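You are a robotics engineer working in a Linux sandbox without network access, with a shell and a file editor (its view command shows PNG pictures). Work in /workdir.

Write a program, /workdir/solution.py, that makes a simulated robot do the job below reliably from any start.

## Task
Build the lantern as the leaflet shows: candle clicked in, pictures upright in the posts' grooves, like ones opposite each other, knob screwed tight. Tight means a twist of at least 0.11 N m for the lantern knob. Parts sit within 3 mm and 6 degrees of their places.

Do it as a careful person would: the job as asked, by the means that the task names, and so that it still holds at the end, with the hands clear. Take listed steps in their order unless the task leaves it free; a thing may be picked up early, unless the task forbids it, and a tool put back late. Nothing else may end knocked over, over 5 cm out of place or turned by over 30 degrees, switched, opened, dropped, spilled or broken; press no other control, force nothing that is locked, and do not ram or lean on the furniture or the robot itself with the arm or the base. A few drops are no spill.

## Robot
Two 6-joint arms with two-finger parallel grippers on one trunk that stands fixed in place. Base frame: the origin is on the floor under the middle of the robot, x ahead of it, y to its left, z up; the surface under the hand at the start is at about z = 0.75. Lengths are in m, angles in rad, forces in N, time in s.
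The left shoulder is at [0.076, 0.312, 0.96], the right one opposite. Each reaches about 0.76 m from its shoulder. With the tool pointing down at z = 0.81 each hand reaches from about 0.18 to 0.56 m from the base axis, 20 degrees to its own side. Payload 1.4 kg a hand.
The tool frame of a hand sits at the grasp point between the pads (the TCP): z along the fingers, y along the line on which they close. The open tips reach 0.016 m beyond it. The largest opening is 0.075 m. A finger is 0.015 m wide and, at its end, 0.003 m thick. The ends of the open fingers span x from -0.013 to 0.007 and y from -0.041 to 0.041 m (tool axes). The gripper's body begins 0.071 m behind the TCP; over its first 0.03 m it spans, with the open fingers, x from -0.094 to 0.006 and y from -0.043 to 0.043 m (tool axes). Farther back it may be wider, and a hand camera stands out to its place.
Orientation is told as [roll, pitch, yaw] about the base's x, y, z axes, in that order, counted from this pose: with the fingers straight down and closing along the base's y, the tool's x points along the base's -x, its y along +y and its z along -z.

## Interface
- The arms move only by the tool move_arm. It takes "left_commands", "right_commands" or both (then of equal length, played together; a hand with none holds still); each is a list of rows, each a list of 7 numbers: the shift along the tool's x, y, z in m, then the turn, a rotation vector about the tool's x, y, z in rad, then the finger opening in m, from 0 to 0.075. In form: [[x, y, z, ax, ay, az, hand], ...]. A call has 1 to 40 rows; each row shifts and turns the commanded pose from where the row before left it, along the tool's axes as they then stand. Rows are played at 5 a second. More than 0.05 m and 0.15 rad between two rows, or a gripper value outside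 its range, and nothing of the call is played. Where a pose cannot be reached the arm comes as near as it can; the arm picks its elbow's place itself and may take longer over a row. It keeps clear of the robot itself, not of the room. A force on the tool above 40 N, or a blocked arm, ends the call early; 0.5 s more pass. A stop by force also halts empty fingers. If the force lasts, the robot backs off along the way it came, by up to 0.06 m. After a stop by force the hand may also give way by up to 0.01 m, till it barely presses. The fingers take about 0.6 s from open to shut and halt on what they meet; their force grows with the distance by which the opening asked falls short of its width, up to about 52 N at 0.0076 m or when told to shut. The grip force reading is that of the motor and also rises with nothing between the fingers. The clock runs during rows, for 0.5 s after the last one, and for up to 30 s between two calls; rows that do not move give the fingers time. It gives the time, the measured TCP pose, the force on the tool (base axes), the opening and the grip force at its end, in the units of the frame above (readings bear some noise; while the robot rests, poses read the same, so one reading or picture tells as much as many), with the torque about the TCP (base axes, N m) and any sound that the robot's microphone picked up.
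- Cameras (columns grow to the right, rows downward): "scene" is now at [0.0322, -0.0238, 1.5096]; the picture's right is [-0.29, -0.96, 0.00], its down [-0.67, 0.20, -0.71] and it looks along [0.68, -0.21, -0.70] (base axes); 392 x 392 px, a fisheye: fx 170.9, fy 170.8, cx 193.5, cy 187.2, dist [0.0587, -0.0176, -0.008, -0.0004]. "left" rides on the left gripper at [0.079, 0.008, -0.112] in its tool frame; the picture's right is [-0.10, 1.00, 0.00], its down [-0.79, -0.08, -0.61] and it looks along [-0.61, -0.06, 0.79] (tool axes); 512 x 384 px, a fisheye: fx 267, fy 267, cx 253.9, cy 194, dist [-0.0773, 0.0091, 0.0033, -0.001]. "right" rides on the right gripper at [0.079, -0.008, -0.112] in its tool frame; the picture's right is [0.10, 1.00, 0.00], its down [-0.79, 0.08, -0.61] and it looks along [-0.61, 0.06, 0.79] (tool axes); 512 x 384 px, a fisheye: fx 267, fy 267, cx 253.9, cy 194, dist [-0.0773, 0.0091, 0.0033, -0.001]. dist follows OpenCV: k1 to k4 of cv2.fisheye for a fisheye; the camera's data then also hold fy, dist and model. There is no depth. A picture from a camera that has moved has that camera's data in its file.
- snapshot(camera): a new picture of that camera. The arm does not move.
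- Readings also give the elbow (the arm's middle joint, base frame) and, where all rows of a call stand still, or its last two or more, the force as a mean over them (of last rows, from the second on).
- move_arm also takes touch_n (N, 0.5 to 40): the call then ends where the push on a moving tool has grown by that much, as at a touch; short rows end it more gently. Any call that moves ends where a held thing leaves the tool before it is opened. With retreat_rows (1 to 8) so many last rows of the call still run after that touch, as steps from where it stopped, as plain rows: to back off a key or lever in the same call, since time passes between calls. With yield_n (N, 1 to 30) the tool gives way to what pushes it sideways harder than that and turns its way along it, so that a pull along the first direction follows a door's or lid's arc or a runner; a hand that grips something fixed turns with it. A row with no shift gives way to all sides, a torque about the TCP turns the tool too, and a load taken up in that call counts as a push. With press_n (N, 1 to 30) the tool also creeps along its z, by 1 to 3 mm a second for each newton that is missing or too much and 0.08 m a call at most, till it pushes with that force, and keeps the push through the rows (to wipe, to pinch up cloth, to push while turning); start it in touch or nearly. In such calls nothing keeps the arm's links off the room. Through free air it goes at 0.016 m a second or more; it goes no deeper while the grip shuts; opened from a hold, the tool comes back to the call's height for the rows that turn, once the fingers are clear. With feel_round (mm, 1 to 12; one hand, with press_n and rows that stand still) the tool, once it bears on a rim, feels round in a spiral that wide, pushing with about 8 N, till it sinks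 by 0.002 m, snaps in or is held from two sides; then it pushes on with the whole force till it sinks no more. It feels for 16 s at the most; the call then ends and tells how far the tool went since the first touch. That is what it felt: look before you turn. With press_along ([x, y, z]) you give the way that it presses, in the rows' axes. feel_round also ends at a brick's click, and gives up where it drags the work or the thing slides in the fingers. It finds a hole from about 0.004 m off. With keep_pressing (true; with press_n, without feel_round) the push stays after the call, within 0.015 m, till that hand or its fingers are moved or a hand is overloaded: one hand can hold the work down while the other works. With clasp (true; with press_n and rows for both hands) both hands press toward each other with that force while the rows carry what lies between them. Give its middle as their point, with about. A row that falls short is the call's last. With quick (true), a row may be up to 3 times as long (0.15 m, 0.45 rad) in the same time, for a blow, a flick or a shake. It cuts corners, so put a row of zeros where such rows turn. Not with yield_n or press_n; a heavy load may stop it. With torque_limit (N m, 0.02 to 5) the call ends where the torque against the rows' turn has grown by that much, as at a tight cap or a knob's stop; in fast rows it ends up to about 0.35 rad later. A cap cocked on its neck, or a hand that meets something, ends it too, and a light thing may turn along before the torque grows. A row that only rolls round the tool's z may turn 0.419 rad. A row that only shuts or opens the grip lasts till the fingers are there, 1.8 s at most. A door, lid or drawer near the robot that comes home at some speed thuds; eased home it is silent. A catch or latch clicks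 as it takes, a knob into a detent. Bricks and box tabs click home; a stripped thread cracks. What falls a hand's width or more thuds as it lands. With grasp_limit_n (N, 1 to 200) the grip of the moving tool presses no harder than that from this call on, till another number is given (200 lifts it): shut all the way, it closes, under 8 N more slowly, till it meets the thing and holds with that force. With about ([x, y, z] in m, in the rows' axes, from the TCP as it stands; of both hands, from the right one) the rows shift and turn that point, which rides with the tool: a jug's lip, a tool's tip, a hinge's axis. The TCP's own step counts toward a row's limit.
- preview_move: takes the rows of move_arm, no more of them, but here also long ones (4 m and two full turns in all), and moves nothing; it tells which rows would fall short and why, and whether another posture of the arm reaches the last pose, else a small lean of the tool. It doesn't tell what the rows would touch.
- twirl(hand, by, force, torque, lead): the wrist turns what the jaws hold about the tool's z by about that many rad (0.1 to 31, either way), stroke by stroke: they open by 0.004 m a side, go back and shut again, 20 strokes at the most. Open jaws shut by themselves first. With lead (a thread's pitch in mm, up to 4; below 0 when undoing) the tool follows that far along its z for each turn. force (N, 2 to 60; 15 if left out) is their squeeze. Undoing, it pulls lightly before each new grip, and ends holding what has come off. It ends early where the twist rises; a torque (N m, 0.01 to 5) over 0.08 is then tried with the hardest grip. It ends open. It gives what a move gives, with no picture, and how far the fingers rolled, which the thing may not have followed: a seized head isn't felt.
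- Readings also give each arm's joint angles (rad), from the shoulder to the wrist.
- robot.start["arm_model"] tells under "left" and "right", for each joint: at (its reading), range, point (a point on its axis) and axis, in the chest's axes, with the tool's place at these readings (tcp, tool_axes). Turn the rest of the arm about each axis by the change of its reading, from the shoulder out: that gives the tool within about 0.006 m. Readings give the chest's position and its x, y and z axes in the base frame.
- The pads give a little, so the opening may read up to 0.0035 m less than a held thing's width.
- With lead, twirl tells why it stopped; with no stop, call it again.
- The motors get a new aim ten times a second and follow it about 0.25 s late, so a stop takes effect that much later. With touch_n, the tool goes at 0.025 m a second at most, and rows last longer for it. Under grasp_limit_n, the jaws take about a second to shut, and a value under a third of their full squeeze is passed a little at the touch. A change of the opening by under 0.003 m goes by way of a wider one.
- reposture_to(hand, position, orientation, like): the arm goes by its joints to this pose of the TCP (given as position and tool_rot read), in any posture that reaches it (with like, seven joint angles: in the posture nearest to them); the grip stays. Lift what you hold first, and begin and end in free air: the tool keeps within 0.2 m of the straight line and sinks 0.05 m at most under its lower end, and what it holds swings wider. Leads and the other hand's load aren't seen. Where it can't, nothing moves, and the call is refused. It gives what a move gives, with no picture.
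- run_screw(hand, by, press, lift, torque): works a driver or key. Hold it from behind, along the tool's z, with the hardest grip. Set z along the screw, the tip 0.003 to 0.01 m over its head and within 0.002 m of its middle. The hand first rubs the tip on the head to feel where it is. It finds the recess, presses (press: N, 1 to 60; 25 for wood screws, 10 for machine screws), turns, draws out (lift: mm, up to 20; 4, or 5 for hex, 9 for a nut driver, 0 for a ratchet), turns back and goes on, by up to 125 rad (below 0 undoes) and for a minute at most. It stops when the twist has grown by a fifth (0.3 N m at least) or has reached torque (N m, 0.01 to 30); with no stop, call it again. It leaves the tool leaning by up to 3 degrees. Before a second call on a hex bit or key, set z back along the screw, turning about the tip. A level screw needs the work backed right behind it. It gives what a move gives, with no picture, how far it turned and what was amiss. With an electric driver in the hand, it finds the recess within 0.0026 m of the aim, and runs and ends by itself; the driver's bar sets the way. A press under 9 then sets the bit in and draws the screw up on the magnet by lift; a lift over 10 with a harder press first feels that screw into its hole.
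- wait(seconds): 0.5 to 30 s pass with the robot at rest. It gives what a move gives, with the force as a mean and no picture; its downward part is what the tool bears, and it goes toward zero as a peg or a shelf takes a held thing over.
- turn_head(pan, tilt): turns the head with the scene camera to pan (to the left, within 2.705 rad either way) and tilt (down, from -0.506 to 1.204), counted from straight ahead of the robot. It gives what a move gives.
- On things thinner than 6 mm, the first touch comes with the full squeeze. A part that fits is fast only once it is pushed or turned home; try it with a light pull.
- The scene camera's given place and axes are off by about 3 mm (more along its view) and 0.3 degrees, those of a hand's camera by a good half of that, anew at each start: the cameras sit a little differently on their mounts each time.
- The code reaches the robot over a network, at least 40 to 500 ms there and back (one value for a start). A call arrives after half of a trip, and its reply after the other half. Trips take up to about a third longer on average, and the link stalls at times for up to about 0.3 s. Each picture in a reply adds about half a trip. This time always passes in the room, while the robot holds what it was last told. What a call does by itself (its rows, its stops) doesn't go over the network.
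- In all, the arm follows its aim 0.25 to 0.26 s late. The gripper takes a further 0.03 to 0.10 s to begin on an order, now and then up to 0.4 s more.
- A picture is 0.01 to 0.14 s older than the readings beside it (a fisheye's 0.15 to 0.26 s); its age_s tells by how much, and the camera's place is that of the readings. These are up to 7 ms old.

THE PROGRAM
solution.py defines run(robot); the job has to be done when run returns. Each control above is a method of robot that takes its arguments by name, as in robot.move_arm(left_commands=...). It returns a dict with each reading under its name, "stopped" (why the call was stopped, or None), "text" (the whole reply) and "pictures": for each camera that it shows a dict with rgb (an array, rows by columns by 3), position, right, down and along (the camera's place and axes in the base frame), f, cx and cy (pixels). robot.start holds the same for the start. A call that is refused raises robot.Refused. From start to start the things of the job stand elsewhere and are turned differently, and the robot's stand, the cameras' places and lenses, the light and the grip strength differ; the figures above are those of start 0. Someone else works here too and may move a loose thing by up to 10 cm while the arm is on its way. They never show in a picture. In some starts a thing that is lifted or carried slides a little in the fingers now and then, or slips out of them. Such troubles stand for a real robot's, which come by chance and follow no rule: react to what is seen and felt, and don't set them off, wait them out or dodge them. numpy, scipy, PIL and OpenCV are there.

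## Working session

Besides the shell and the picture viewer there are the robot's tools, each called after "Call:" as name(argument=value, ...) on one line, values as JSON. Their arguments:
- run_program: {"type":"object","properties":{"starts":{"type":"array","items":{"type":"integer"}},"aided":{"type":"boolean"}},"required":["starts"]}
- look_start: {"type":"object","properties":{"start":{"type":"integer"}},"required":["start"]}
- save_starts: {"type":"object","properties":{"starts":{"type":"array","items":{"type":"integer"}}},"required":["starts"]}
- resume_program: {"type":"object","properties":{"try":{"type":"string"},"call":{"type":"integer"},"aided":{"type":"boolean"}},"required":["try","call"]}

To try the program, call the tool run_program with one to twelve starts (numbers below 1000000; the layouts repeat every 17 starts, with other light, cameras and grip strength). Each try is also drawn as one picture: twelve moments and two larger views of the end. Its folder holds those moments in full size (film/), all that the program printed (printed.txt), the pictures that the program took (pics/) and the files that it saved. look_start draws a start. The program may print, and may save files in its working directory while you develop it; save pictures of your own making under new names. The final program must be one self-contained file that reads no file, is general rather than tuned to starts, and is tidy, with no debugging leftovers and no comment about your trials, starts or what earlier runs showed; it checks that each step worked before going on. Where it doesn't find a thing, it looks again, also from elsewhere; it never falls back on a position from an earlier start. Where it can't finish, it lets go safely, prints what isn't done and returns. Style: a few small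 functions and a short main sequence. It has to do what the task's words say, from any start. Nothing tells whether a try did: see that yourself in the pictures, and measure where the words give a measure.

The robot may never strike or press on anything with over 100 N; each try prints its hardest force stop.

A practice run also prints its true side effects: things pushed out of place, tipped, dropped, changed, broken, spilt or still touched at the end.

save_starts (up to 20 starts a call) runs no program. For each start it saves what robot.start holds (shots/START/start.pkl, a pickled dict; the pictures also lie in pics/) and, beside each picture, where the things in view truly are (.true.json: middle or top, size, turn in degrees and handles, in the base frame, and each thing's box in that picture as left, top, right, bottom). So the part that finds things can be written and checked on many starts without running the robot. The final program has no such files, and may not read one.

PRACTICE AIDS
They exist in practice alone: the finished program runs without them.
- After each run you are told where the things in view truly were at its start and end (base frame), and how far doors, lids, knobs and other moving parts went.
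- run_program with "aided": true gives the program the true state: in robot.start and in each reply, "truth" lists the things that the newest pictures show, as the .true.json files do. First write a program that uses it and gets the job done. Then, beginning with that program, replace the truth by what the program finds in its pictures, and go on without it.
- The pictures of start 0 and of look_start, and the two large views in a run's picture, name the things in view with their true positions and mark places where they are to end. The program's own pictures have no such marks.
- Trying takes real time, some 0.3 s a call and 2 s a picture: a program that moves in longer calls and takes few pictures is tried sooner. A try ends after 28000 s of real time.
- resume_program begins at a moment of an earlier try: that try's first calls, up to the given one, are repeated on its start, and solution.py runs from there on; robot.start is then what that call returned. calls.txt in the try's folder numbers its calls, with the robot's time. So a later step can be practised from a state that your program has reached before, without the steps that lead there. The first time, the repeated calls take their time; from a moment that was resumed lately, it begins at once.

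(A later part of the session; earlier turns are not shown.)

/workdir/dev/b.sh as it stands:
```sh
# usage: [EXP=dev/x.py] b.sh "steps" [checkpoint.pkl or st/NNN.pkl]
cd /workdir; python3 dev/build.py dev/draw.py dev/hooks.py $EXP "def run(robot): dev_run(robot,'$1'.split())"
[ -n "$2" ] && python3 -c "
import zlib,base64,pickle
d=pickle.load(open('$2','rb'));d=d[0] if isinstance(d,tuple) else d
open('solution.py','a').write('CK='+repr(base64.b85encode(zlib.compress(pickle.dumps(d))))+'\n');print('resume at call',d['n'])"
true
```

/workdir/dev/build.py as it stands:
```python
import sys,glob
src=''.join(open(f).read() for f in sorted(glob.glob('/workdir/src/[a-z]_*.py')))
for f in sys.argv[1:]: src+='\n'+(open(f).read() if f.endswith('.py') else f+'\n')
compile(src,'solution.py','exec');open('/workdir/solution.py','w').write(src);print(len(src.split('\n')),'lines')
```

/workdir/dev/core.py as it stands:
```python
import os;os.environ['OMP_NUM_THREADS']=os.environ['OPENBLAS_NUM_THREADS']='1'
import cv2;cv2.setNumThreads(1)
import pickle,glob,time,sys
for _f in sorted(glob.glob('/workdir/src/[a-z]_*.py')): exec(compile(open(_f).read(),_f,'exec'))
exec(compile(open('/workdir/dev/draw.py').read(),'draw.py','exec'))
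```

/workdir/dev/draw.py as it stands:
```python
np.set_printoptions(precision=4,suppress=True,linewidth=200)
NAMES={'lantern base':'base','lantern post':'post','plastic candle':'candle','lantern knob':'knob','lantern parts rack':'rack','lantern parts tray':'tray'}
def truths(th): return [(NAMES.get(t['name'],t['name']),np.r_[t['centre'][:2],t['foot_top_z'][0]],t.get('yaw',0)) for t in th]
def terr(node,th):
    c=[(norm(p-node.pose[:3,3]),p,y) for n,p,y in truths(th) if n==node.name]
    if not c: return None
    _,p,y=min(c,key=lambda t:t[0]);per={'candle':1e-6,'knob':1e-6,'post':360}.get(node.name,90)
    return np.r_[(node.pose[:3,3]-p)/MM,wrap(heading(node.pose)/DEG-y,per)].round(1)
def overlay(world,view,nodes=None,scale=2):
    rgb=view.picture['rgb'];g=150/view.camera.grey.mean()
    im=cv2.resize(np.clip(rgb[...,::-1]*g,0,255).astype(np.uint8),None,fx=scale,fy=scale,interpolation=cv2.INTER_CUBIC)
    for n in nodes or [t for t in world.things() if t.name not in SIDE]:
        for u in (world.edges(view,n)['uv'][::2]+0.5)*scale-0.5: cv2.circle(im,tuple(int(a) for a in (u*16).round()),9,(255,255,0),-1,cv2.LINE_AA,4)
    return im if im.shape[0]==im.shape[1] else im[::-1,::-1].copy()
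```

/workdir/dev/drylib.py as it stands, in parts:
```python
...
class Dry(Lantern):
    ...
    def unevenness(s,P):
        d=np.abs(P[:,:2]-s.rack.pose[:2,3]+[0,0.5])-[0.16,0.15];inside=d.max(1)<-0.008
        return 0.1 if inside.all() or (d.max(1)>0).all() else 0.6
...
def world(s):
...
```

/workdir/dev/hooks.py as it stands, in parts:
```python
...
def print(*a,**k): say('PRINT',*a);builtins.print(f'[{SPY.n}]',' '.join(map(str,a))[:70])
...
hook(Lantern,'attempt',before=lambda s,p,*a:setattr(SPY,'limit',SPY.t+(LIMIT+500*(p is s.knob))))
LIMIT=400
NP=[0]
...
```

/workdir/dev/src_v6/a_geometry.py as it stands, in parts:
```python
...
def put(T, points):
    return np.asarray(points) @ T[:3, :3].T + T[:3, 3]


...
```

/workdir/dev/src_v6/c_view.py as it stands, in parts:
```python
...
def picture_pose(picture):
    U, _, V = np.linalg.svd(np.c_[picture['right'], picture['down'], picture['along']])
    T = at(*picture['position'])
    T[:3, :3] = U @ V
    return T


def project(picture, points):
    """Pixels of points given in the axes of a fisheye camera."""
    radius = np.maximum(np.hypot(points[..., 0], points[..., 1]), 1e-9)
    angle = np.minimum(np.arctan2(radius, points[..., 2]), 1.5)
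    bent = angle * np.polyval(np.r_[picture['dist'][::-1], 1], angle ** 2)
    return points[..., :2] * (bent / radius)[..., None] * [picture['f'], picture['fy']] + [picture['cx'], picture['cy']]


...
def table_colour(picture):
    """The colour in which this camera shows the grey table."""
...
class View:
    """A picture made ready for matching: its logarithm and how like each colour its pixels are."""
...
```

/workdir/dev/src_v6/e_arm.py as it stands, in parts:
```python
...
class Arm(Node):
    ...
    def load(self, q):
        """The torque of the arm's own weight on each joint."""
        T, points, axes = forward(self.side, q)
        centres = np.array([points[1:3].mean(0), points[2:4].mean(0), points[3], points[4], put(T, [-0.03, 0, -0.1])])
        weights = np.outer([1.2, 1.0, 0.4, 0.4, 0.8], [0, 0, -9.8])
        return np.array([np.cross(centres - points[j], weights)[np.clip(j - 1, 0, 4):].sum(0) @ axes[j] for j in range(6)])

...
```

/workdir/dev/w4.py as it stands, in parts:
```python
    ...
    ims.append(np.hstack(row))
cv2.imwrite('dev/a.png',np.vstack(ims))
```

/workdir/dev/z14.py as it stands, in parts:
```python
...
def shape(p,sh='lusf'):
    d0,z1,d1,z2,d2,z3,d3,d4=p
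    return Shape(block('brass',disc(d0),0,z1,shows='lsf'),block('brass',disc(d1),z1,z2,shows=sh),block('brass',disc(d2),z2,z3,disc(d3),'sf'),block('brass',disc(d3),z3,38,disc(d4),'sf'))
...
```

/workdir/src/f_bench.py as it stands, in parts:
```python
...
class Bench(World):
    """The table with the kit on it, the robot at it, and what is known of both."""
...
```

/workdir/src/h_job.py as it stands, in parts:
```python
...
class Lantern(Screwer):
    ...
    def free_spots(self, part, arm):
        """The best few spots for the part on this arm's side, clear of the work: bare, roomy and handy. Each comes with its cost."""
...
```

```bash
cd /workdir; cat runs/032_start76/pics/010_scene.json | head -c 900; echo; cat > dev/fs.py <<'E'
from drylib import *
def pic(f):
    j=json.load(open(f+'.json'));j['rgb']=cv2.imread(f+'.png')[...,::-1].copy();return j
out=[]
for s in map(int,sys.argv[1:]):
    d=glob.glob(f'runs/032_start{s}')[0];f=sorted(glob.glob(d+'/pics/*_scene.png'))[1][:-4];p=pic(f)
    p.setdefault('f',p.get('fx'))
    b=world(s%17);b.head.local,b.head.grey=picture_pose(p),table_colour(p);b.table_view=View(p,b.head)
    b.unevenness=lambda P:Bench.unevenness(b,P)
    im=cv2.resize(p['rgb'][...,::-1],None,fx=2,fy=2,interpolation=cv2.INTER_CUBIC)
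    for part,col in((b.candle,(0,0,255)),(b.large,(255,0,0)),(b.frame,(0,200,0))):
        for arm in b.arms:
            sp=b.free_spots(part,arm)
            print(s,part.name,arm.name,[(round(c,2),*T[:2,3].round(2).tolist()) for c,T in sp])
            for c,T in sp[:1]:
                for u,v in project(p,put(inv(b.head.pose),put(T,part.shape.points*[1,1,0])))*2+0.5: cv2.circle(im,(int(u),int(v)),0,col,-1)
    out.append(im[100:600])
cv2.imwrite('dev/a.png',np.vstack([np.hstack(out[:2]),np.hstack(out[2:])]))
E
python3 dev/fs.py 89 77 78 79
```

```text
{"position": [0.0228, -0.0105, 1.4927], "right": [-0.1505, -0.9886, 0.0], "down": [-0.8324, 0.1267, -0.5396], "along": [0.5334, -0.0812, -0.8419], "f": 170.9, "cx": 193.5, "cy": 187.2, "fy": 170.8, "dist": [0.0587, -0.0176, -0.008, -0.0004], "model": "fisheye", "age_s": 0.183}
89 candle left [(np.float64(0.54), 0.39, 0.52), (np.float64(0.56), 0.36, 0.57), (np.float64(0.58), 0.39, 0.5), (np.float64(0.6), 0.34, 0.55)]
89 candle right [(np.float64(1.65), 0.54, -0.35), (np.float64(2.01), 0.29, -0.35), (np.float64(2.3), 0.29, -0.32), (np.float64(2.94), 0.31, -0.3)]
89 large roof left [(np.float64(0.95), 0.41, 0.57), (np.float64(1.0), 0.41, 0.6), (np.float64(1.05), 0.39, 0.6), (np.float64(1.13), 0.44, 0.6)]
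89 large roof right [(np.float64(7.84), 0.54, -0.22), (np.float64(9.17), 0.51, -0.22)]
89 top frame left [(np.float64(0.77), 0.39, 0.57), (np.float64(0.84), 0.36, 0.57), (np.float64(0.91), 0.41, 0.55), (np.float64(0.96), 0.36, 0.52)]
89 top frame right [(np.float64(4.55), 0.29, -0.35), (np.float64(7.07), 0.31, -0.2), (np.float64(7.39), 0.29, -0.22), (np.float64(7.85), 0.29, -0.27)]
77 candle left [(np.float64(0.48), 0.38, 0.53), (np.float64(0.56), 0.4, 0.53), (np.float64(0.59), 0.4, 0.56), (np.float64(0.61), 0.38, 0.63)]
77 candle right [(np.float64(0.72), 0.4, -0.34), (np.float64(0.76), 0.4, -0.31), (np.float64(0.83), 0.45, -0.36), (np.float64(0.83), 0.43, -0.24)]
77 large roof left [(np.float64(0.83), 0.43, 0.58), (np.float64(0.93), 0.43, 0.56), (np.float64(1.02), 0.45, 0.6), (np.float64(1.07), 0.48, 0.58)]
77 large roof right [(np.float64(2.56), 0.4, -0.36), (np.float64(2.83), 0.43, -0.36), (np.float64(3.13), 0.43, -0.31), (np.float64(4.08), 0.38, -0.31)]
77 top frame left [(np.float64(0.74), 0.4, 0.56), (np.float64(0.76), 0.43, 0.56), (np.float64(0.85), 0.45, 0.56), (np.float64(0.93), 0.4, 0.63)]
77 top frame right [(np.float64(2.38), 0.38, -0.36), (np.float64(2.72), 0.4, -0.36), (np.float64(2.97), 0.4, -0.29), (np.float64(3.52), 0.43, -0.34)]
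78 candle left [(np.float64(0.53), 0.41, 0.55), (np.float64(0.56), 0.39, 0.57), (np.float64(0.59), 0.39, 0.6), (np.float64(0.62), 0.44, 0.5)]
78 candle right [(np.float64(0.95), 0.46, -0.35), (np.float64(1.37), 0.39, -0.35), (np.float64(1.83), 0.44, -0.32), (np.float64(2.25), 0.39, -0.32)]
78 large roof left [(np.float64(0.84), 0.41, 0.6), (np.float64(0.97), 0.41, 0.55), (np.float64(1.03), 0.46, 0.57), (np.float64(1.09), 0.44, 0.62)]
78 large roof right [(np.float64(7.24), 0.56, -0.2), (np.float64(8.54), 0.61, -0.17), (np.float64(10.71), 0.61, -0.2)]
78 top frame left [(np.float64(0.71), 0.41, 0.57), (np.float64(0.8), 0.39, 0.55), (np.float64(0.89), 0.41, 0.55), (np.float64(0.93), 0.41, 0.52)]
78 top frame right [(np.float64(6.64), 0.39, -0.35), (np.float64(7.12), 0.39, -0.25), (np.float64(7.43), 0.39, -0.17), (np.float64(7.79), 0.39, -0.3)]
79 candle left [(np.float64(0.53), 0.41, 0.51), (np.float64(0.55), 0.39, 0.56), (np.float64(0.58), 0.39, 0.54), (np.float64(0.59), 0.44, 0.54)]
79 candle right [(np.float64(1.33), 0.41, -0.33), (np.float64(1.83), 0.41, -0.36), (np.float64(3.0), 0.41, -0.31), (np.float64(3.27), 0.44, -0.31)]
79 large roof left [(np.float64(0.84), 0.41, 0.59), (np.float64(0.95), 0.44, 0.61), (np.float64(1.01), 0.44, 0.54), (np.float64(1.06), 0.46, 0.56)]
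79 large roof right [(np.float64(8.65), 0.64, -0.18), (np.float64(9.53), 0.61, -0.18)]
79 top frame left [(np.float64(0.67), 0.41, 0.56), (np.float64(0.82), 0.41, 0.61), (np.float64(0.89), 0.46, 0.56), (np.float64(0.98), 0.46, 0.59)]
79 top frame right [(np.float64(7.08), 0.39, -0.31), (np.float64(7.22), 0.39, -0.26)]
```

View /workdir/dev/a.png

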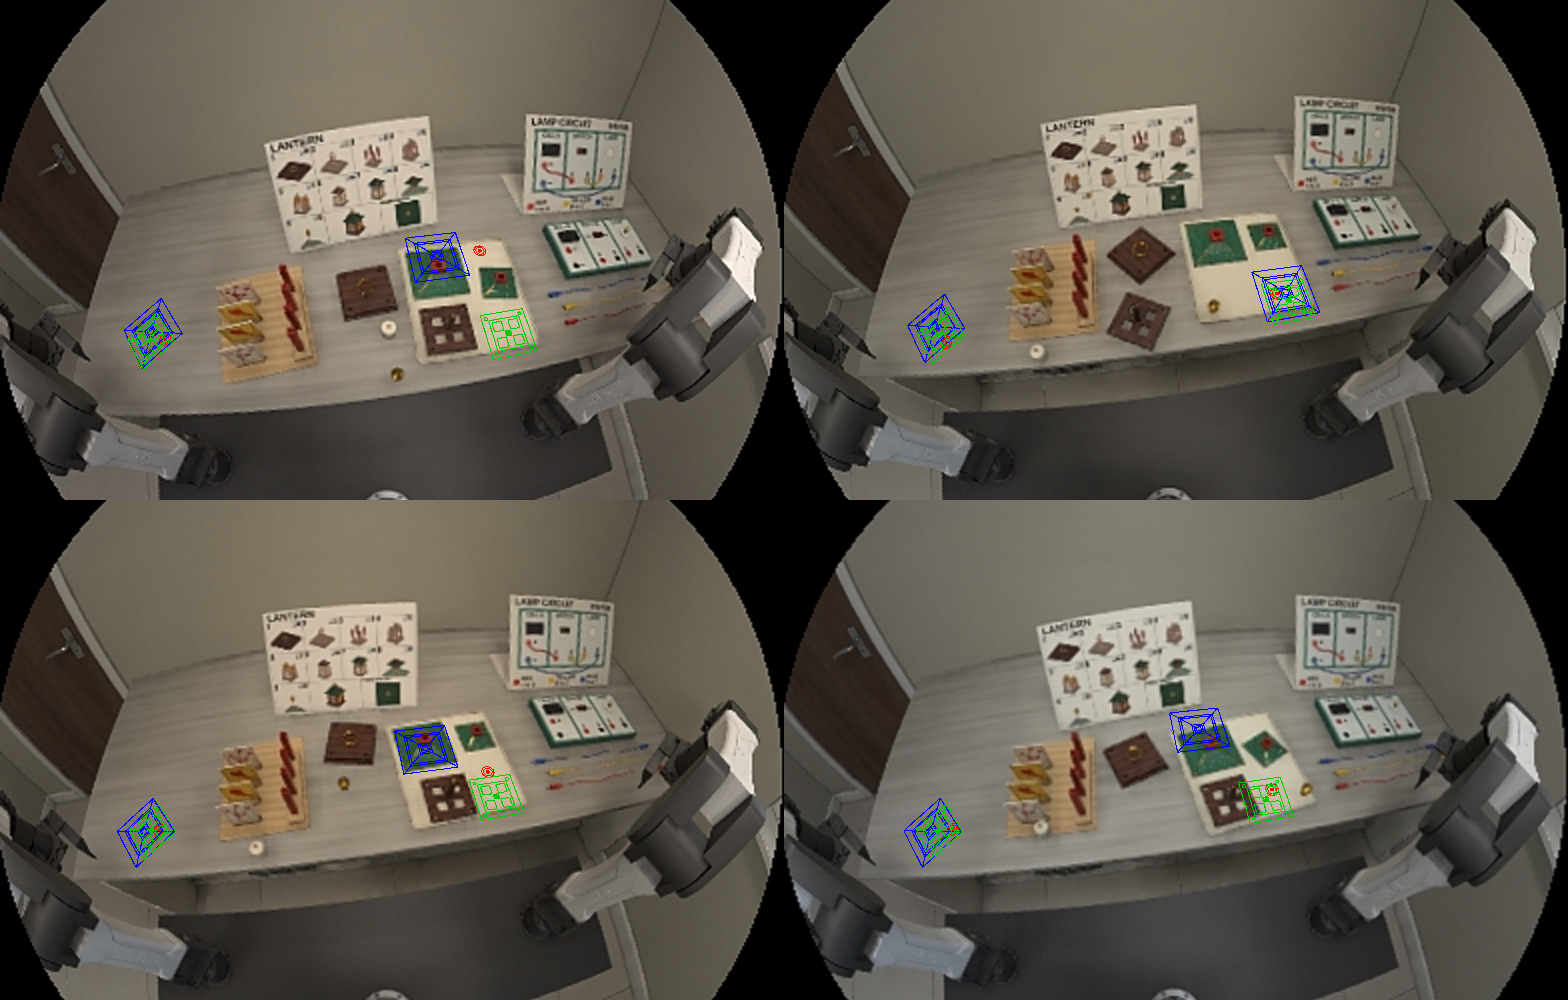

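```bash
cd /workdir; sed -i 's/^LIMIT=400/LIMIT=800/' dev/hooks.py; rm -rf dev/src_v7; cp -r src dev/src_v7; sh dev/b.sh "survey place_base insert_candle insert_posts insert_panels put_on_top screw_knob clear_hands"; df -h /workdir | tail -1
```

```text
1748 lines
/dev/vda        252G   19G   63G  24% /
```

Call:
run_program(starts=[86,88,90,91,92,93,94,95,100,101,102,106])

```text
start 86: the program ran to its end; ended at 1626 s after 943 calls; force stops 0; side effects: nl panel1 is still touched; picture: runs/033_start86/film.png
truly, at the start (base frame, m): lantern base middle [0.355, -0.03, 0.765], turned 79.0 degrees; lantern post middle [0.308, 0.147, 0.819], turned -91.0 degrees; lantern post middle [0.36, 0.147, 0.819], turned 89.0 degrees; lantern post middle [0.412, 0.146, 0.819], turned -1.0 degrees; lantern post middle [0.464, 0.145, 0.819], turned 179.0 degrees; blossom panel middle [0.308, 0.272, 0.806], turned -91.0 degrees; fish panel middle [0.36, 0.272, 0.806], turned -91.0 degrees; blossom panel middle [0.464, 0.27, 0.806], turned -91.0 degrees; fish panel middle [0.412, 0.271, 0.806], turned -91.0 degrees; top frame middle [0.318, -0.254, 0.798], turned -167.0 degrees; large roof middle [0.474, -0.22, 0.772], turned -90.0 degrees; small roof middle [0.474, -0.37, 0.769], turned -90.0 degrees; plastic candle middle [0.232, 0.179, 0.776], turned -180.0 degrees; lantern knob middle [0.262, -0.362, 0.773], turned -116.0 degrees; lantern parts rack middle [0.409, 0.231, 0.76], turned -91.0 degrees; lantern parts tray middle [0.4, -0.28, 0.755], turned -90.0 degrees
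truly, at the end (base frame, m): lantern base middle [0.284, 0.004, 0.765], turned 80.0 degrees; lantern post middle [0.246, 0.057, 0.822], turned -99.0 degrees; lantern post middle [0.333, -0.059, 0.827], turned 80.0 degrees; lantern post middle [0.226, -0.038, 0.824], turned -10.0 degrees; lantern post middle [0.337, 0.041, 0.822], turned 170.0 degrees; blossom panel middle [0.293, 0.049, 0.822], turned -10.0 degrees; fish panel middle [0.239, 0.007, 0.911], turned -98.0 degrees; blossom panel middle [0.275, -0.049, 0.824], turned -12.0 degrees; fish panel middle [0.412, 0.271, 0.806], turned -91.0 degrees; top frame middle [0.318, -0.254, 0.798], turned -167.0 degrees; large roof middle [0.474, -0.22, 0.772], turned -90.0 degrees; small roof middle [0.474, -0.37, 0.769], turned -90.0 degrees; plastic candle middle [0.284, 0.004, 0.798], turned -93.0 degrees; lantern parts rack middle [0.409, 0.231, 0.76], turned -91.0 degrees; lantern parts tray middle [0.4, -0.28, 0.755], turned -90.0 degrees
[486] the right arm was stopped: out of reach
[715] the fish panel does not go in
[719] the right arm was stopped: out of reach
RuntimeError: slow
[943] end, real 3909 cpu 240

start 88: the program ran to its end; ended at 1709 s after 942 calls; force stops 0; side effects: none; picture: runs/033_start88/film.png
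truly, at the start (base frame, m): lantern base middle [0.404, -0.109, 0.765], turned 64.0 degrees; lantern post middle [0.383, 0.041, 0.819], turned -92.0 degrees; lantern post middle [0.436, 0.039, 0.819], turned 88.0 degrees; lantern post middle [0.487, 0.038, 0.819], turned -2.0 degrees; lantern post middle [0.539, 0.036, 0.819], turned 178.0 degrees; blossom panel middle [0.386, 0.166, 0.806], turned -92.0 degrees; fish panel middle [0.438, 0.164, 0.806], turned -92.0 degrees; blossom panel middle [0.542, 0.161, 0.806], turned -92.0 degrees; fish panel middle [0.49, 0.162, 0.806], turned -92.0 degrees; top frame middle [0.399, -0.306, 0.798], turned -89.0 degrees; large roof middle [0.56, -0.31, 0.772], turned -89.0 degrees; small roof middle [0.564, -0.46, 0.769], turned -89.0 degrees; plastic candle middle [0.493, 0.253, 0.779], turned 76.0 degrees; lantern knob middle [0.38, -0.51, 0.773], turned 59.0 degrees; red plug middle [0.38, -0.618, 0.756], turned 90.0 degrees; yellow plug middle [0.422, -0.633, 0.756], turned 90.0 degrees
truly, at the end (base frame, m): lantern base middle [0.38, -0.07, 0.765], turned 79.0 degrees; lantern post middle [0.344, -0.016, 0.822], turned -102.0 degrees; lantern post middle [0.326, -0.106, 0.822], turned -12.0 degrees; blossom panel middle [0.389, -0.025, 0.822], turned -12.0 degrees; fish panel middle [0.335, -0.06, 0.822], turned -102.0 degrees; top frame middle [0.38, -0.07, 0.917], turned -12.0 degrees; large roof middle [0.38, -0.07, 0.903], turned -12.0 degrees; small roof middle [0.38, -0.07, 0.936], turned -12.0 degrees; lantern knob middle [0.38, -0.07, 0.97], turned 159.0 degrees; red plug middle [0.38, -0.618, 0.756], turned 90.0 degrees; yellow plug middle [0.422, -0.633, 0.756], turned 90.0 degrees; blue plug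 middle [0.464, -0.603, 0.756], turned 90.0 degrees; lantern parts tray middle [0.488, -0.372, 0.755], turned -89.0 degrees
truly, parts that move: slide switch slides from 0 (shut) to 14 (open) mm: 0 at the start, 0 to 0 on the way, 0 at the end
[942] end, real 4519 cpu 226

start 90: the program ran to its end; ended at 2068 s after 1154 calls; force stops 0; side effects: none; picture: runs/033_start90/film.png
truly, at the start (base frame, m): lantern base middle [0.343, -0.16, 0.765], turned 33.0 degrees; lantern post middle [0.284, -0.005, 0.819], turned -93.0 degrees; lantern post middle [0.336, -0.008, 0.819], turned 87.0 degrees; lantern post middle [0.388, -0.011, 0.819], turned -3.0 degrees; lantern post middle [0.44, -0.014, 0.819], turned 177.0 degrees; blossom panel middle [0.289, 0.119, 0.806], turned -93.0 degrees; fish panel middle [0.341, 0.117, 0.806], turned -93.0 degrees; blossom panel middle [0.444, 0.111, 0.806], turned -93.0 degrees; fish panel middle [0.392, 0.114, 0.806], turned -93.0 degrees; top frame middle [0.293, -0.36, 0.798], turned -90.0 degrees; large roof middle [0.454, -0.367, 0.772], turned -90.0 degrees; small roof middle [0.455, -0.517, 0.769], turned -90.0 degrees; plastic candle middle [0.489, -0.004, 0.782], turned -130.0 degrees; lantern knob middle [0.581, -0.496, 0.769], turned -134.0 degrees; lantern parts tray middle [0.381, -0.428, 0.755], turned -90.0 degrees; blue plug middle [0.364, -0.653, 0.756], turned 90.0 degrees
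truly, at the end (base frame, m): lantern base middle [0.275, -0.136, 0.765], turned 69.0 degrees; lantern post middle [0.248, -0.076, 0.822], turned -112.0 degrees; lantern post middle [0.334, -0.109, 0.822], turned 159.0 degrees; lantern post middle [0.215, -0.162, 0.822], turned -20.0 degrees; blossom panel middle [0.231, -0.12, 0.822], turned -112.0 degrees; fish panel middle [0.291, -0.093, 0.822], turned -21.0 degrees; top frame middle [0.274, -0.136, 0.917], turned 69.0 degrees; large roof middle [0.275, -0.136, 0.903], turned -21.0 degrees; small roof middle [0.275, -0.136, 0.936], turned -21.0 degrees; lantern knob middle [0.274, -0.136, 0.97], turned -30.0 degrees; red plug middle [0.28, -0.668, 0.756], turned 90.0 degrees; yellow plug middle [0.322, -0.683, 0.756], turned 90.0 degrees; blue plug middle [0.364, -0.653, 0.756], turned 90.0 degrees; lantern parts tray middle [0.381, -0.428, 0.755], turned -90.0 degrees
truly, parts that move: slide switch slides from 0 (shut) to 14 (open) mm: 0 at the start, 0 to 0 on the way, 0 at the end
[112] the left arm was stopped: out of reach
[975] the right arm was stopped: out of reach
[1154] end, real 5223 cpu 234

start 91: the program ran to its end; ended at 1690 s after 795 calls; force stops 0; side effects: none; picture: runs/033_start91/film.png
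truly, at the start (base frame, m): lantern base middle [0.6, -0.096, 0.765], turned -167.0 degrees; lantern post middle [0.402, 0.054, 0.819], turned -93.0 degrees; lantern post middle [0.454, 0.052, 0.819], turned 87.0 degrees; lantern post middle [0.505, 0.049, 0.819], turned -3.0 degrees; lantern post middle [0.557, 0.047, 0.819], turned 177.0 degrees; blossom panel middle [0.406, 0.179, 0.806], turned -93.0 degrees; fish panel middle [0.458, 0.177, 0.806], turned -93.0 degrees; blossom panel middle [0.562, 0.172, 0.806], turned -93.0 degrees; fish panel middle [0.51, 0.174, 0.806], turned -93.0 degrees; top frame middle [0.409, -0.303, 0.798], turned -89.0 degrees; large roof middle [0.57, -0.308, 0.772], turned -89.0 degrees; small roof middle [0.573, -0.458, 0.769], turned -89.0 degrees; plastic candle middle [0.405, -0.155, 0.776], turned -17.0 degrees; lantern knob middle [0.386, -0.456, 0.773], turned 26.0 degrees; lantern parts tray middle [0.497, -0.37, 0.755], turned -89.0 degrees; lantern parts rack middle [0.506, 0.134, 0.76], turned -93.0 degrees
truly, at the end (base frame, m): lantern base middle [0.358, -0.062, 0.765], turned 180.0 degrees; lantern post middle [0.404, -0.017, 0.822], turned 179.0 degrees; lantern post middle [0.312, -0.016, 0.822], turned -90.0 degrees; blossom panel middle [0.312, -0.061, 0.822], turned -91.0 degrees; fish panel middle [0.358, -0.016, 0.822], turned -1.0 degrees; top frame middle [0.358, -0.062, 0.917], turned -91.0 degrees; large roof middle [0.357, -0.062, 0.903], turned -91.0 degrees; small roof middle [0.357, -0.062, 0.936], turned -91.0 degrees; lantern knob middle [0.358, -0.062, 0.97], turned 128.0 degrees; red plug middle [0.38, -0.618, 0.756], turned 90.0 degrees; yellow plug middle [0.422, -0.633, 0.756],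 turned 90.0 degrees; blue plug middle [0.464, -0.603, 0.756], turned 90.0 degrees; lantern parts tray middle [0.497, -0.37, 0.755], turned -89.0 degrees
truly, parts that move: slide switch slides from 0 (shut) to 14 (open) mm: 0 at the start, 0 to 0 on the way, 0 at the end
[795] end, real 3993 cpu 165

start 92: the program ran to its end; ended at 1464 s after 744 calls; force stops 0; side effects: none; picture: runs/033_start92/film.png
truly, at the start (base frame, m): lantern base middle [0.337, -0.053, 0.765], turned -95.0 degrees; lantern post middle [0.345, 0.085, 0.819], turned -90.0 degrees; lantern post middle [0.397, 0.085, 0.819], turned 90.0 degrees; lantern post middle [0.449, 0.085, 0.819], turned 0.0 degrees; lantern post middle [0.501, 0.085, 0.819], turned -180.0 degrees; blossom panel middle [0.343, 0.21, 0.806], turned -90.0 degrees; fish panel middle [0.395, 0.21, 0.806], turned -90.0 degrees; blossom panel middle [0.499, 0.21, 0.806], turned -90.0 degrees; fish panel middle [0.447, 0.21, 0.806], turned -90.0 degrees; top frame middle [0.363, -0.262, 0.798], turned -90.0 degrees; large roof middle [0.515, -0.09, 0.768], turned -164.0 degrees; small roof middle [0.524, -0.42, 0.769], turned -90.0 degrees; plastic candle middle [0.288, 0.067, 0.779], turned -101.0 degrees; lantern knob middle [0.724, -0.375, 0.769], turned 138.0 degrees; lantern parts tray middle [0.45, -0.33, 0.755], turned -90.0 degrees; lantern parts rack middle [0.445, 0.17, 0.76], turned -90.0 degrees
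truly, at the end (base frame, m): lantern base middle [0.312, -0.053, 0.765], turned -90.0 degrees; lantern post middle [0.358, -0.007, 0.822], turned 179.0 degrees; lantern post middle [0.265, -0.098, 0.822], turned -1.0 degrees; lantern post middle [0.266, -0.006, 0.822], turned -91.0 degrees; blossom panel middle [0.266, -0.051, 0.822], turned -91.0 degrees; fish panel middle [0.313, -0.007, 0.822], turned -1.0 degrees; top frame middle [0.312, -0.053, 0.917], turned -91.0 degrees; large roof middle [0.312, -0.053, 0.903], turned 89.0 degrees; small roof middle [0.312, -0.053, 0.936], turned -91.0 degrees; lantern knob middle [0.312, -0.053, 0.97], turned -144.0 degrees; red plug middle [0.33, -0.568, 0.756], turned 90.0 degrees; yellow plug middle [0.372, -0.583, 0.756], turned 90.0 degrees; blue plug middle [0.414, -0.553, 0.756], turned 90.0 degrees; lantern parts tray middle [0.45, -0.33, 0.755], turned -90.0 degrees
[744] end, real 3637 cpu 162

start 93: the program ran to its end; ended at 1795 s after 910 calls; force stops 0; side effects: none; picture: runs/033_start93/film.png
truly, at the start (base frame, m): lantern base middle [0.445, -0.001, 0.765], turned -85.0 degrees; lantern post middle [0.435, 0.144, 0.819], turned -93.0 degrees; lantern post middle [0.487, 0.142, 0.819], turned 87.0 degrees; lantern post middle [0.539, 0.139, 0.819], turned -3.0 degrees; lantern post middle [0.59, 0.137, 0.819], turned 177.0 degrees; blossom panel middle [0.439, 0.269, 0.806], turned -93.0 degrees; fish panel middle [0.491, 0.267, 0.806], turned -93.0 degrees; blossom panel middle [0.595, 0.262, 0.806], turned -93.0 degrees; fish panel middle [0.543, 0.264, 0.806], turned -93.0 degrees; top frame middle [0.441, -0.185, 0.798], turned -92.0 degrees; large roof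 middle [0.602, -0.197, 0.772], turned -92.0 degrees; small roof middle [0.598, -0.347, 0.769], turned -92.0 degrees; plastic candle middle [0.597, 0.05, 0.776], turned 145.0 degrees; lantern knob middle [0.477, -0.37, 0.773], turned -148.0 degrees; red plug middle [0.43, -0.518, 0.756], turned 90.0 degrees; yellow plug middle [0.472, -0.533, 0.756], turned 90.0 degrees
truly, at the end (base frame, m): lantern base middle [0.411, 0.007, 0.765], turned -81.0 degrees; lantern post middle [0.45, 0.059, 0.822], turned -172.0 degrees; lantern post middle [0.372, -0.046, 0.822], turned 8.0 degrees; lantern post middle [0.359, 0.045, 0.822], turned -82.0 degrees; blossom panel middle [0.365, 0.0, 0.822], turned -82.0 degrees; fish panel middle [0.405, 0.052, 0.822], turned 8.0 degrees; top frame middle [0.411, 0.007, 0.917], turned -82.0 degrees; large roof middle [0.411, 0.006, 0.903], turned -82.0 degrees; small roof middle [0.411, 0.006, 0.936], turned -82.0 degrees; lantern knob middle [0.411, 0.007, 0.97], turned -84.0 degrees; red plug middle [0.43, -0.518, 0.756], turned 90.0 degrees; yellow plug middle [0.472, -0.533, 0.756], turned 90.0 degrees; blue plug middle [0.514, -0.503, 0.756], turned 90.0 degrees
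[69] the right arm was stopped: stopped in row 5 (right hand): the held thi
[910] end, real 4471 cpu 184

start 94: the program ran to its end; ended at 1531 s after 821 calls; force stops 0; side effects: none; picture: runs/033_start94/film.png
truly, at the start (base frame, m): lantern base middle [0.561, -0.014, 0.765], turned 38.0 degrees; lantern post middle [0.395, 0.135, 0.819], turned -90.0 degrees; lantern post middle [0.447, 0.135, 0.819], turned 90.0 degrees; lantern post middle [0.499, 0.135, 0.819], turned 0.0 degrees; lantern post middle [0.551, 0.135, 0.819], turned -180.0 degrees; blossom panel middle [0.393, 0.26, 0.806], turned -90.0 degrees; fish panel middle [0.445, 0.26, 0.806], turned -90.0 degrees; blossom panel middle [0.549, 0.26, 0.806], turned -90.0 degrees; fish panel middle [0.497, 0.26, 0.806], turned -90.0 degrees; top frame middle [0.37, 0.01, 0.794], turned -30.0 degrees; large roof middle [0.574, -0.22, 0.772], turned -90.0 degrees; small roof middle [0.574, -0.37, 0.769], turned -90.0 degrees; plastic candle middle [0.311, 0.249, 0.776], turned -149.0 degrees; lantern knob middle [0.373, -0.169, 0.773], turned 128.0 degrees; lantern parts rack middle [0.495, 0.22, 0.76], turned -90.0 degrees; lantern parts tray middle [0.5, -0.28, 0.755], turned -90.0 degrees
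truly, at the end (base frame, m): lantern base middle [0.36, -0.007, 0.765], turned 89.0 degrees; lantern post middle [0.407, 0.038, 0.822], turned 179.0 degrees; lantern post middle [0.313, -0.053, 0.822], turned 0.0 degrees; lantern post middle [0.315, 0.039, 0.822], turned -92.0 degrees; fish panel middle [0.361, 0.038, 0.822], turned -1.0 degrees; blossom panel middle [0.314, -0.007, 0.822], turned -91.0 degrees; top frame middle [0.36, -0.007, 0.917], turned -91.0 degrees; large roof middle [0.36, -0.007, 0.903], turned -91.0 degrees; small roof middle [0.36, -0.007, 0.936], turned -91.0 degrees; lantern knob middle [0.36, -0.007, 0.97], turned 102.0 degrees; red plug middle [0.38, -0.518, 0.756], turned 90.0 degrees; yellow plug middle [0.422, -0.533, 0.756], turned 90.0 degrees; blue plug middle [0.464, -0.503, 0.756], turned 90.0 degrees
truly, parts that move: slide switch slides from 0 (shut) to 14 (open) mm: 0 at the start, 0 to 0 on the way, 0 at the end
[821] end, real 3875 cpu 179

start 95: the program ran to its end; ended at 1502 s after 820 calls; force stops 0; side effects: none; picture: runs/033_start95/film.png
truly, at the start (base frame, m): lantern base middle [0.601, -0.004, 0.765], turned 78.0 degrees; lantern post middle [0.41, 0.149, 0.819], turned -88.0 degrees; lantern post middle [0.462, 0.151, 0.819], turned 92.0 degrees; lantern post middle [0.514, 0.153, 0.819], turned 2.0 degrees; lantern post middle [0.566, 0.155, 0.819], turned -178.0 degrees; blossom panel middle [0.403, 0.274, 0.806], turned -88.0 degrees; fish panel middle [0.455, 0.276, 0.806], turned -88.0 degrees; blossom panel middle [0.559, 0.28, 0.806], turned -88.0 degrees; fish panel middle [0.507, 0.278, 0.806], turned -88.0 degrees; top frame middle [0.397, -0.222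, 0.798], turned 92.0 degrees; large roof middle [0.564, -0.197, 0.772], turned -86.0 degrees; small roof middle [0.574, -0.347, 0.769], turned -86.0 degrees; plastic candle middle [0.324, 0.239, 0.776], turned 25.0 degrees; lantern knob middle [0.47, 0.025, 0.769], turned -30.0 degrees; lantern parts tray middle [0.494, -0.262, 0.755], turned -86.0 degrees; lantern parts rack middle [0.506, 0.238, 0.76], turned -88.0 degrees
truly, at the end (base frame, m): lantern base middle [0.362, 0.012, 0.765], turned 89.0 degrees; blossom panel middle [0.316, 0.013, 0.822], turned -91.0 degrees; large roof middle [0.363, 0.011, 0.903], turned -2.0 degrees; small roof middle [0.363, 0.011, 0.936], turned -2.0 degrees; lantern knob middle [0.362, 0.012, 0.97], turned -20.0 degrees; red plug middle [0.38, -0.518, 0.756], turned 90.0 degrees; yellow plug middle [0.422, -0.533, 0.756], turned 90.0 degrees; blue plug middle [0.464, -0.503, 0.756], turned 90.0 degrees
truly, parts that move: slide switch slides from 0 (shut) to 14 (open) mm: 0 at the start, 0 to 0 on the way, 0 at the end
[44] the knob is not where it was
[820] end, real 3758 cpu 185

start 100: the program ran to its end; ended at 1335 s after 651 calls; force stops 0; side effects: none; picture: runs/033_start100/film.png
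truly, at the start (base frame, m): lantern base middle [0.418, -0.123, 0.765], turned -93.0 degrees; lantern post middle [0.295, 0.035, 0.819], turned -90.0 degrees; lantern post middle [0.347, 0.035, 0.819], turned 90.0 degrees; lantern post middle [0.399, 0.035, 0.819], turned 0.0 degrees; lantern post middle [0.451, 0.035, 0.819], turned -180.0 degrees; blossom panel middle [0.293, 0.16, 0.806], turned -90.0 degrees; fish panel middle [0.345, 0.16, 0.806], turned -90.0 degrees; blossom panel middle [0.449, 0.16, 0.806], turned -90.0 degrees; fish panel middle [0.397, 0.16, 0.806], turned -90.0 degrees; top frame middle [0.32, -0.318, 0.798], turned -89.0 degrees; large roof middle [0.481, -0.323, 0.772], turned -89.0 degrees; small roof middle [0.435, -0.476, 0.769], turned 9.0 degrees; plastic candle middle [0.496, 0.177, 0.782], turned 71.0 degrees; lantern knob middle [0.22, -0.296, 0.769], turned 53.0 degrees; lantern parts rack middle [0.395, 0.12, 0.76], turned -90.0 degrees; lantern parts tray middle [0.408, -0.384, 0.755], turned -89.0 degrees
truly, at the end (base frame, m): lantern base middle [0.279, -0.093, 0.765], turned -21.0 degrees; lantern post middle [0.253, -0.033, 0.822], turned -112.0 degrees; lantern post middle [0.22, -0.119, 0.822], turned -21.0 degrees; lantern post middle [0.339, -0.067, 0.822], turned 158.0 degrees; blossom panel middle [0.296, -0.05, 0.822], turned -22.0 degrees; fish panel middle [0.236, -0.076, 0.822], turned -112.0 degrees; top frame middle [0.28, -0.093, 0.917], turned -22.0 degrees; large roof middle [0.279, -0.093, 0.903], turned -22.0 degrees; small roof middle [0.279, -0.093, 0.936], turned 68.0 degrees; lantern knob middle [0.28, -0.093, 0.97], turned -179.0 degrees; red plug middle [0.28, -0.618, 0.756], turned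 90.0 degrees; yellow plug middle [0.322, -0.633, 0.756], turned 90.0 degrees; blue plug middle [0.364, -0.603, 0.756], turned 90.0 degrees; lantern parts tray middle [0.408, -0.384, 0.755], turned -89.0 degrees
[651] end, real 3425 cpu 148

start 101: the program ran to its end; ended at 1645 s after 775 calls; force stops 0; side effects: none; picture: runs/033_start101/film.png
truly, at the start (base frame, m): lantern base middle [0.507, -0.09, 0.765], turned -81.0 degrees; lantern post middle [0.329, 0.049, 0.819], turned -87.0 degrees; lantern post middle [0.381, 0.052, 0.819], turned 93.0 degrees; lantern post middle [0.433, 0.055, 0.819], turned 3.0 degrees; lantern post middle [0.485, 0.057, 0.819], turned -177.0 degrees; blossom panel middle [0.321, 0.174, 0.806], turned -87.0 degrees; fish panel middle [0.373, 0.176, 0.806], turned -87.0 degrees; blossom panel middle [0.477, 0.182, 0.806], turned -87.0 degrees; fish panel middle [0.425, 0.179, 0.806], turned -87.0 degrees; top frame middle [0.347, -0.339, 0.798], turned -85.0 degrees; large roof middle [0.507, -0.292, 0.772], turned -87.0 degrees; small roof middle [0.514, -0.441, 0.769], turned -87.0 degrees; plastic candle middle [0.552, 0.068, 0.782], turned 154.0 degrees; lantern knob middle [0.421, -0.45, 0.773], turned 20.0 degrees; lantern parts tray middle [0.436, -0.355, 0.755], turned -87.0 degrees; lantern parts rack middle [0.425, 0.139, 0.76], turned -87.0 degrees
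truly, at the end (base frame, m): lantern base middle [0.312, -0.072, 0.765], turned -11.0 degrees; lantern post middle [0.366, -0.035, 0.822], turned 168.0 degrees; lantern post middle [0.258, -0.108, 0.822], turned -10.0 degrees; lantern post middle [0.275, -0.018, 0.822], turned -101.0 degrees; blossom panel middle [0.266, -0.063, 0.822], turned -101.0 degrees; fish panel middle [0.32, -0.026, 0.822], turned -11.0 degrees; top frame middle [0.312, -0.072, 0.917], turned -11.0 degrees; large roof middle [0.311, -0.072, 0.903], turned -11.0 degrees; small roof middle [0.311, -0.072, 0.936], turned -11.0 degrees; lantern knob middle [0.312, -0.072, 0.97], turned 146.0 degrees; red plug middle [0.33, -0.618, 0.756], turned 90.0 degrees; yellow plug middle [0.372, -0.633, 0.756], turned 90.0 degrees; blue plug middle [0.414, -0.603, 0.756], turned 90.0 degrees; lantern parts tray middle [0.436, -0.355, 0.755], turned -87.0 degrees
truly, parts that move: slide switch slides from 0 (shut) to 14 (open) mm: 0 at the start, 0 to 0 on the way, 0 at the end
[775] end, real 3956 cpu 167

start 102: the program ran to its end; ended at 1887 s after 849 calls; force stops 0; side effects: none; picture: runs/033_start102/film.png
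truly, at the start (base frame, m): lantern base middle [0.566, -0.003, 0.765], turned 171.0 degrees; lantern post middle [0.445, 0.135, 0.819], turned -90.0 degrees; lantern post middle [0.497, 0.135, 0.819], turned 90.0 degrees; lantern post middle [0.549, 0.135, 0.819], turned 0.0 degrees; lantern post middle [0.601, 0.135, 0.819], turned -180.0 degrees; blossom panel middle [0.443, 0.26, 0.806], turned -90.0 degrees; fish panel middle [0.495, 0.26, 0.806], turned -90.0 degrees; blossom panel middle [0.599, 0.26, 0.806], turned -90.0 degrees; fish panel middle [0.547, 0.26, 0.806], turned -90.0 degrees; top frame middle [0.439, -0.24, 0.798], turned -3.0 degrees; large roof middle [0.611, -0.202, 0.772], turned -94.0 degrees; small roof middle [0.57, -0.336, 0.769], turned -93.0 degrees; plastic candle middle [0.365, 0.174, 0.776], turned -104.0 degrees; lantern knob middle [0.476, -0.389, 0.773], turned 86.0 degrees; red plug middle [0.43, -0.518, 0.756], turned 90.0 degrees; yellow plug middle [0.472, -0.533, 0.756], turned 90.0 degrees
truly, at the end (base frame, m): lantern base middle [0.408, -0.003, 0.765], turned 180.0 degrees; lantern post middle [0.363, 0.043, 0.822], turned -91.0 degrees; lantern post middle [0.362, -0.049, 0.822], turned -1.0 degrees; lantern post middle [0.455, 0.042, 0.822], turned 179.0 degrees; blossom panel middle [0.409, 0.043, 0.822], turned -1.0 degrees; fish panel middle [0.362, -0.003, 0.822], turned -91.0 degrees; top frame middle [0.408, -0.003, 0.917], turned -1.0 degrees; large roof middle [0.408, -0.003, 0.903], turned -91.0 degrees; small roof middle [0.408, -0.003, 0.936], turned -91.0 degrees; lantern knob middle [0.408, -0.003, 0.97], turned 167.0 degrees; red plug middle [0.43, -0.518, 0.756], turned 90.0 degrees; yellow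 plug middle [0.472, -0.533, 0.756], turned 90.0 degrees; blue plug middle [0.514, -0.503, 0.756], turned 90.0 degrees
[849] end, real 4472 cpu 194

start 106: the program ran to its end; ended at 1086 s after 379 calls; force stops 0; side effects: none; picture: runs/033_start106/film.png
truly, at the start (base frame, m): lantern base middle [0.448, -0.022, 0.765], turned -85.0 degrees; lantern post middle [0.317, 0.141, 0.819], turned -83.0 degrees; lantern post middle [0.368, 0.147, 0.819], turned 97.0 degrees; lantern post middle [0.42, 0.153, 0.819], turned 7.0 degrees; lantern post middle [0.471, 0.16, 0.819], turned -173.0 degrees; blossom panel middle [0.3, 0.265, 0.806], turned -83.0 degrees; fish panel middle [0.352, 0.271, 0.806], turned -83.0 degrees; blossom panel middle [0.455, 0.283, 0.806], turned -83.0 degrees; fish panel middle [0.403, 0.277, 0.806], turned -83.0 degrees; top frame middle [0.318, -0.198, 0.798], turned -91.0 degrees; large roof middle [0.479, -0.209, 0.772], turned -91.0 degrees; small roof middle [0.424, -0.361, 0.769], turned 79.0 degrees; plastic candle middle [0.334, -0.061, 0.776], turned 29.0 degrees; lantern knob middle [0.227, -0.063, 0.769], turned 10.0 degrees; lantern parts rack middle [0.406, 0.237, 0.76], turned -83.0 degrees; lantern parts tray middle [0.404, -0.268, 0.755], turned -91.0 degrees
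truly, at the end (base frame, m): lantern base middle [0.339, 0.011, 0.765], turned -80.0 degrees; lantern post middle [0.317, 0.141, 0.819], turned -83.0 degrees; lantern post middle [0.368, 0.147, 0.819], turned 97.0 degrees; lantern post middle [0.42, 0.153, 0.819], turned 7.0 degrees; lantern post middle [0.471, 0.16, 0.819], turned -173.0 degrees; blossom panel middle [0.3, 0.265, 0.806], turned -83.0 degrees; fish panel middle [0.352, 0.271, 0.806], turned -83.0 degrees; blossom panel middle [0.455, 0.283, 0.806], turned -83.0 degrees; fish panel middle [0.403, 0.277, 0.806], turned -83.0 degrees; top frame middle [0.318, -0.198, 0.798], turned -91.0 degrees; large roof middle [0.479, -0.209, 0.772], turned -91.0 degrees; small roof middle [0.424, -0.361, 0.769], turned 79.0 degrees; plastic candle middle [0.307, 0.646, 0.776], turned 117.0 degrees; lantern knob middle [0.457, 0.499, 0.769], turned 172.0 degrees; slide switch middle [0.518, -0.718, 0.794], slid to 0.0 (shut 0.0, open 0.014); circuit board middle [0.49, -0.73, 0.783], turned -90.0 degrees
truly, parts that move: slide switch slides from 0 (shut) to 14 (open) mm: 0 at the start, 0 to 0 on the way, 0 at the end
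[113] the candle is not where it was
[172] no grip takes the candle to its place
[230] there is no room for the candle
[288] no grip takes the candle to its place
[352] no grip takes the candle to its place
RuntimeError: slow
[379] end, real 1794 cpu 307
```

```bash
cd /workdir; grep -v '] look ' runs/033_start106/log.txt | cut -c1-200 | head -70; echo; grep '] look ' runs/033_start106/log.txt | sed -n 8,40p | cut -c1-150
```

```text
[0 0s] STEP survey
[8 20s] spot rack True [0.404, 0.235, 0.752] True
[8 20s] spot base True [0.445, -0.02, 0.752] True
[8 20s] spot top frame True [0.318, -0.194, 0.752] True
[8 20s] spot large roof True [0.479, -0.208, 0.752] True
[8 20s] spot small roof True [0.425, -0.359, 0.752] True
[8 20s] spot knob True [0.227, -0.059, 0.752] True
[8 20s] spot candle True [0.332, -0.059, 0.752] True
[8 20s] locate base True
[14 47s] locate rack True
[37 102s] rack 9 [-83, 97, 7, -173] ['blos', 'fish', 'fish', 'blos']
[37 102s] locate large roof True
[40 110s] locate small roof True
[43 115s] STEP place_base
[43 115s] TAKE candle [0.333, -0.06, 0.751]
[55 147s] took candle left 0.032 tilt 19
[65 172s] TAKE base [0.448, -0.02, 0.75]
[77 195s] took base right 0.0409 tilt 27
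[87 212s] TAKE knob [0.225, -0.062, 0.752]
[99 255s] took knob left 0.0264 tilt 40
[109 280s] STEP insert_candle
[109 280s] TAKE candle [0.35, 0.577, 0.751]
[113 286s] PRINT the candle is not where it was
[113 286s] locate candle True
[116 291s] spot candle None [0.35, 0.577, 0.751] True
[122 308s] spot candle None [0.35, 0.577, 0.751] True
[125 315s] spot candle None [0.35, 0.577, 0.751] True
[128 327s] spot candle None [0.35, 0.577, 0.751] True
[131 335s] spot candle None [0.35, 0.577, 0.751] True
[134 343s] spot candle None [0.35, 0.577, 0.751] True
[137 350s] spot candle None [0.35, 0.577, 0.751] True
[142 368s] spot candle None [0.35, 0.577, 0.751] True
[145 375s] spot candle None [0.35, 0.577, 0.751] True
[148 383s] spot candle None [0.35, 0.577, 0.751] True
[151 391s] spot candle None [0.351, 0.577, 0.751] True
[154 399s] spot candle True [0.365, 0.122, 0.769] False
[157 409s] spot candle None [0.365, 0.122, 0.769] False
[160 415s] spot candle None [0.365, 0.122, 0.769] False
[166 437s] spot candle None [0.365, 0.122, 0.769] False
[169 446s] spot candle None [0.365, 0.122, 0.769] False
[172 454s] spot candle None [0.365, 0.122, 0.769] False
[172 454s] TAKE candle [0.365, 0.122, 0.769]
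[172 454s] PRINT no grip takes the candle to its place
[172 454s] locate candle True
[175 467s] spot candle None [0.365, 0.122, 0.769] False
[183 490s] spot candle None [0.365, 0.122, 0.769] False
[186 498s] spot candle None [0.365, 0.122, 0.769] False
[189 506s] spot candle None [0.365, 0.122, 0.769] False
[192 516s] spot candle None [0.365, 0.122, 0.769] False
[195 523s] spot candle None [0.365, 0.122, 0.769] False
[198 530s] spot candle None [0.365, 0.122, 0.769] False
[203 548s] spot candle None [0.365, 0.122, 0.769] False
[206 555s] spot candle None [0.365, 0.122, 0.769] False
[209 562s] spot candle None [0.365, 0.122, 0.769] False
[212 571s] spot candle None [0.365, 0.122, 0.769] False
[215 579s] spot candle None [0.365, 0.122, 0.769] False
[218 589s] spot candle None [0.365, 0.122, 0.769] False
[224 612s] spot candle None [0.365, 0.122, 0.769] False
[227 620s] spot candle None [0.365, 0.122, 0.769] False
[230 629s] spot candle None [0.365, 0.122, 0.769] False
[230 629s] PRINT there is no room for the candle
[230 629s] locate candle True
[233 647s] spot candle None [0.365, 0.122, 0.769] False
[241 672s] spot candle None [0.365, 0.122, 0.769] False
[244 679s] spot candle None [0.365, 0.122, 0.769] False
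[247 688s] spot candle None [0.365, 0.122, 0.769] False
[250 697s] spot candle None [0.365, 0.122, 0.769] False
[253 704s] spot candle None [0.365, 0.122, 0.769] False
[256 711s] spot candle None [0.365, 0.122, 0.769] False
[261 730s] spot candle None [0.365, 0.122, 0.769] False

[34 93s] look 8 left bas0.85 rac0.65 pos0.85 pos0.83 pos0.93 pos0.93 kno1.01 can0.70
[37 102s] look 9 left bas0.81 top0.89 rac0.63 pos0.84 pos0.80 pos0.87 pos0.93 fis0.81 fis0.87 blo0.64 blo0.63 kno1.03 can0.67
[40 110s] look 10 right bas0.90 lar1.18 pos1.09
[43 115s] look 11 right bas0.86 lar1.09 sma1.20
[46 133s] look 12 left bas0.82 lar0.96 top0.89 kno0.94 can0.55
[48 135s] look 13 left bas0.80 lar0.96 top0.90 kno0.94 can0.56
[55 147s] look 14 left bas0.84 top0.87 kno0.96 can0.60 can0.61
[59 163s] look 15 left can0.66 can0.66
[65 172s] look 16 left can0.56
[68 180s] look 17 right bas0.87 lar1.07 rac0.66 pos1.07 pos0.98 pos1.02 fis0.86 fis0.84 blo0.72
[70 183s] look 18 right bas0.84 lar1.05 rac0.59 pos1.15 pos0.98 pos1.00 fis0.82 fis0.87
[77 195s] look 19 right bas0.79 bas0.79 lar1.02 rac0.68 pos1.06 pos0.74 fis0.62 fis0.66
[80 200s] look 20 right bas0.83 bas0.83 lar0.92 rac0.59 pos0.88 blo0.67
[87 212s] look 21 right bas0.89 lar0.99 rac0.60 pos1.07 pos0.98 blo0.62
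[93 247s] look 22 left bas1.07 lar0.94 top0.86 sma0.87 kno1.02
[95 249s] look 23 left bas1.05 top0.87 sma0.87 kno0.98
[99 255s] look 24 left top0.87 sma0.86 kno1.01 kno1.02
[103 270s] look 25 left kno0.97 kno0.98 can0.56
[109 280s] look 26 left blo0.65 kno0.96 can0.58
[112 286s] look 27 left kno1.05 can0.06!
[113 286s] look 28 left kno1.06 can0.07!
[116 291s] look 29 left kno1.00 can0.06!
[122 308s] look 30 right 
[125 315s] look 31 right 
[128 327s] look 32 left pos1.15
[131 335s] look 33 left kno1.05
[134 343s] look 34 left rac0.80 pos0.93 pos0.98 blo0.61
[137 350s] look 35 left bas0.96 lar1.05 top0.91 rac0.70 pos0.90
[142 368s] look 36 right bas1.04 lar1.25 rac0.64 pos1.18 pos1.04 pos1.03
[145 375s] look 37 right lar1.14 sma1.21
[148 383s] look 38 right 
[151 391s] look 39 left rac0.77 fis0.72 blo0.59 kno1.06 can0.00!
[154 399s] look 40 left bas0.84 rac0.72 pos0.92 pos0.98 pos0.96 fis0.76 fis0.73 blo0.57 blo0.65 kno1.10 can0.00!
```

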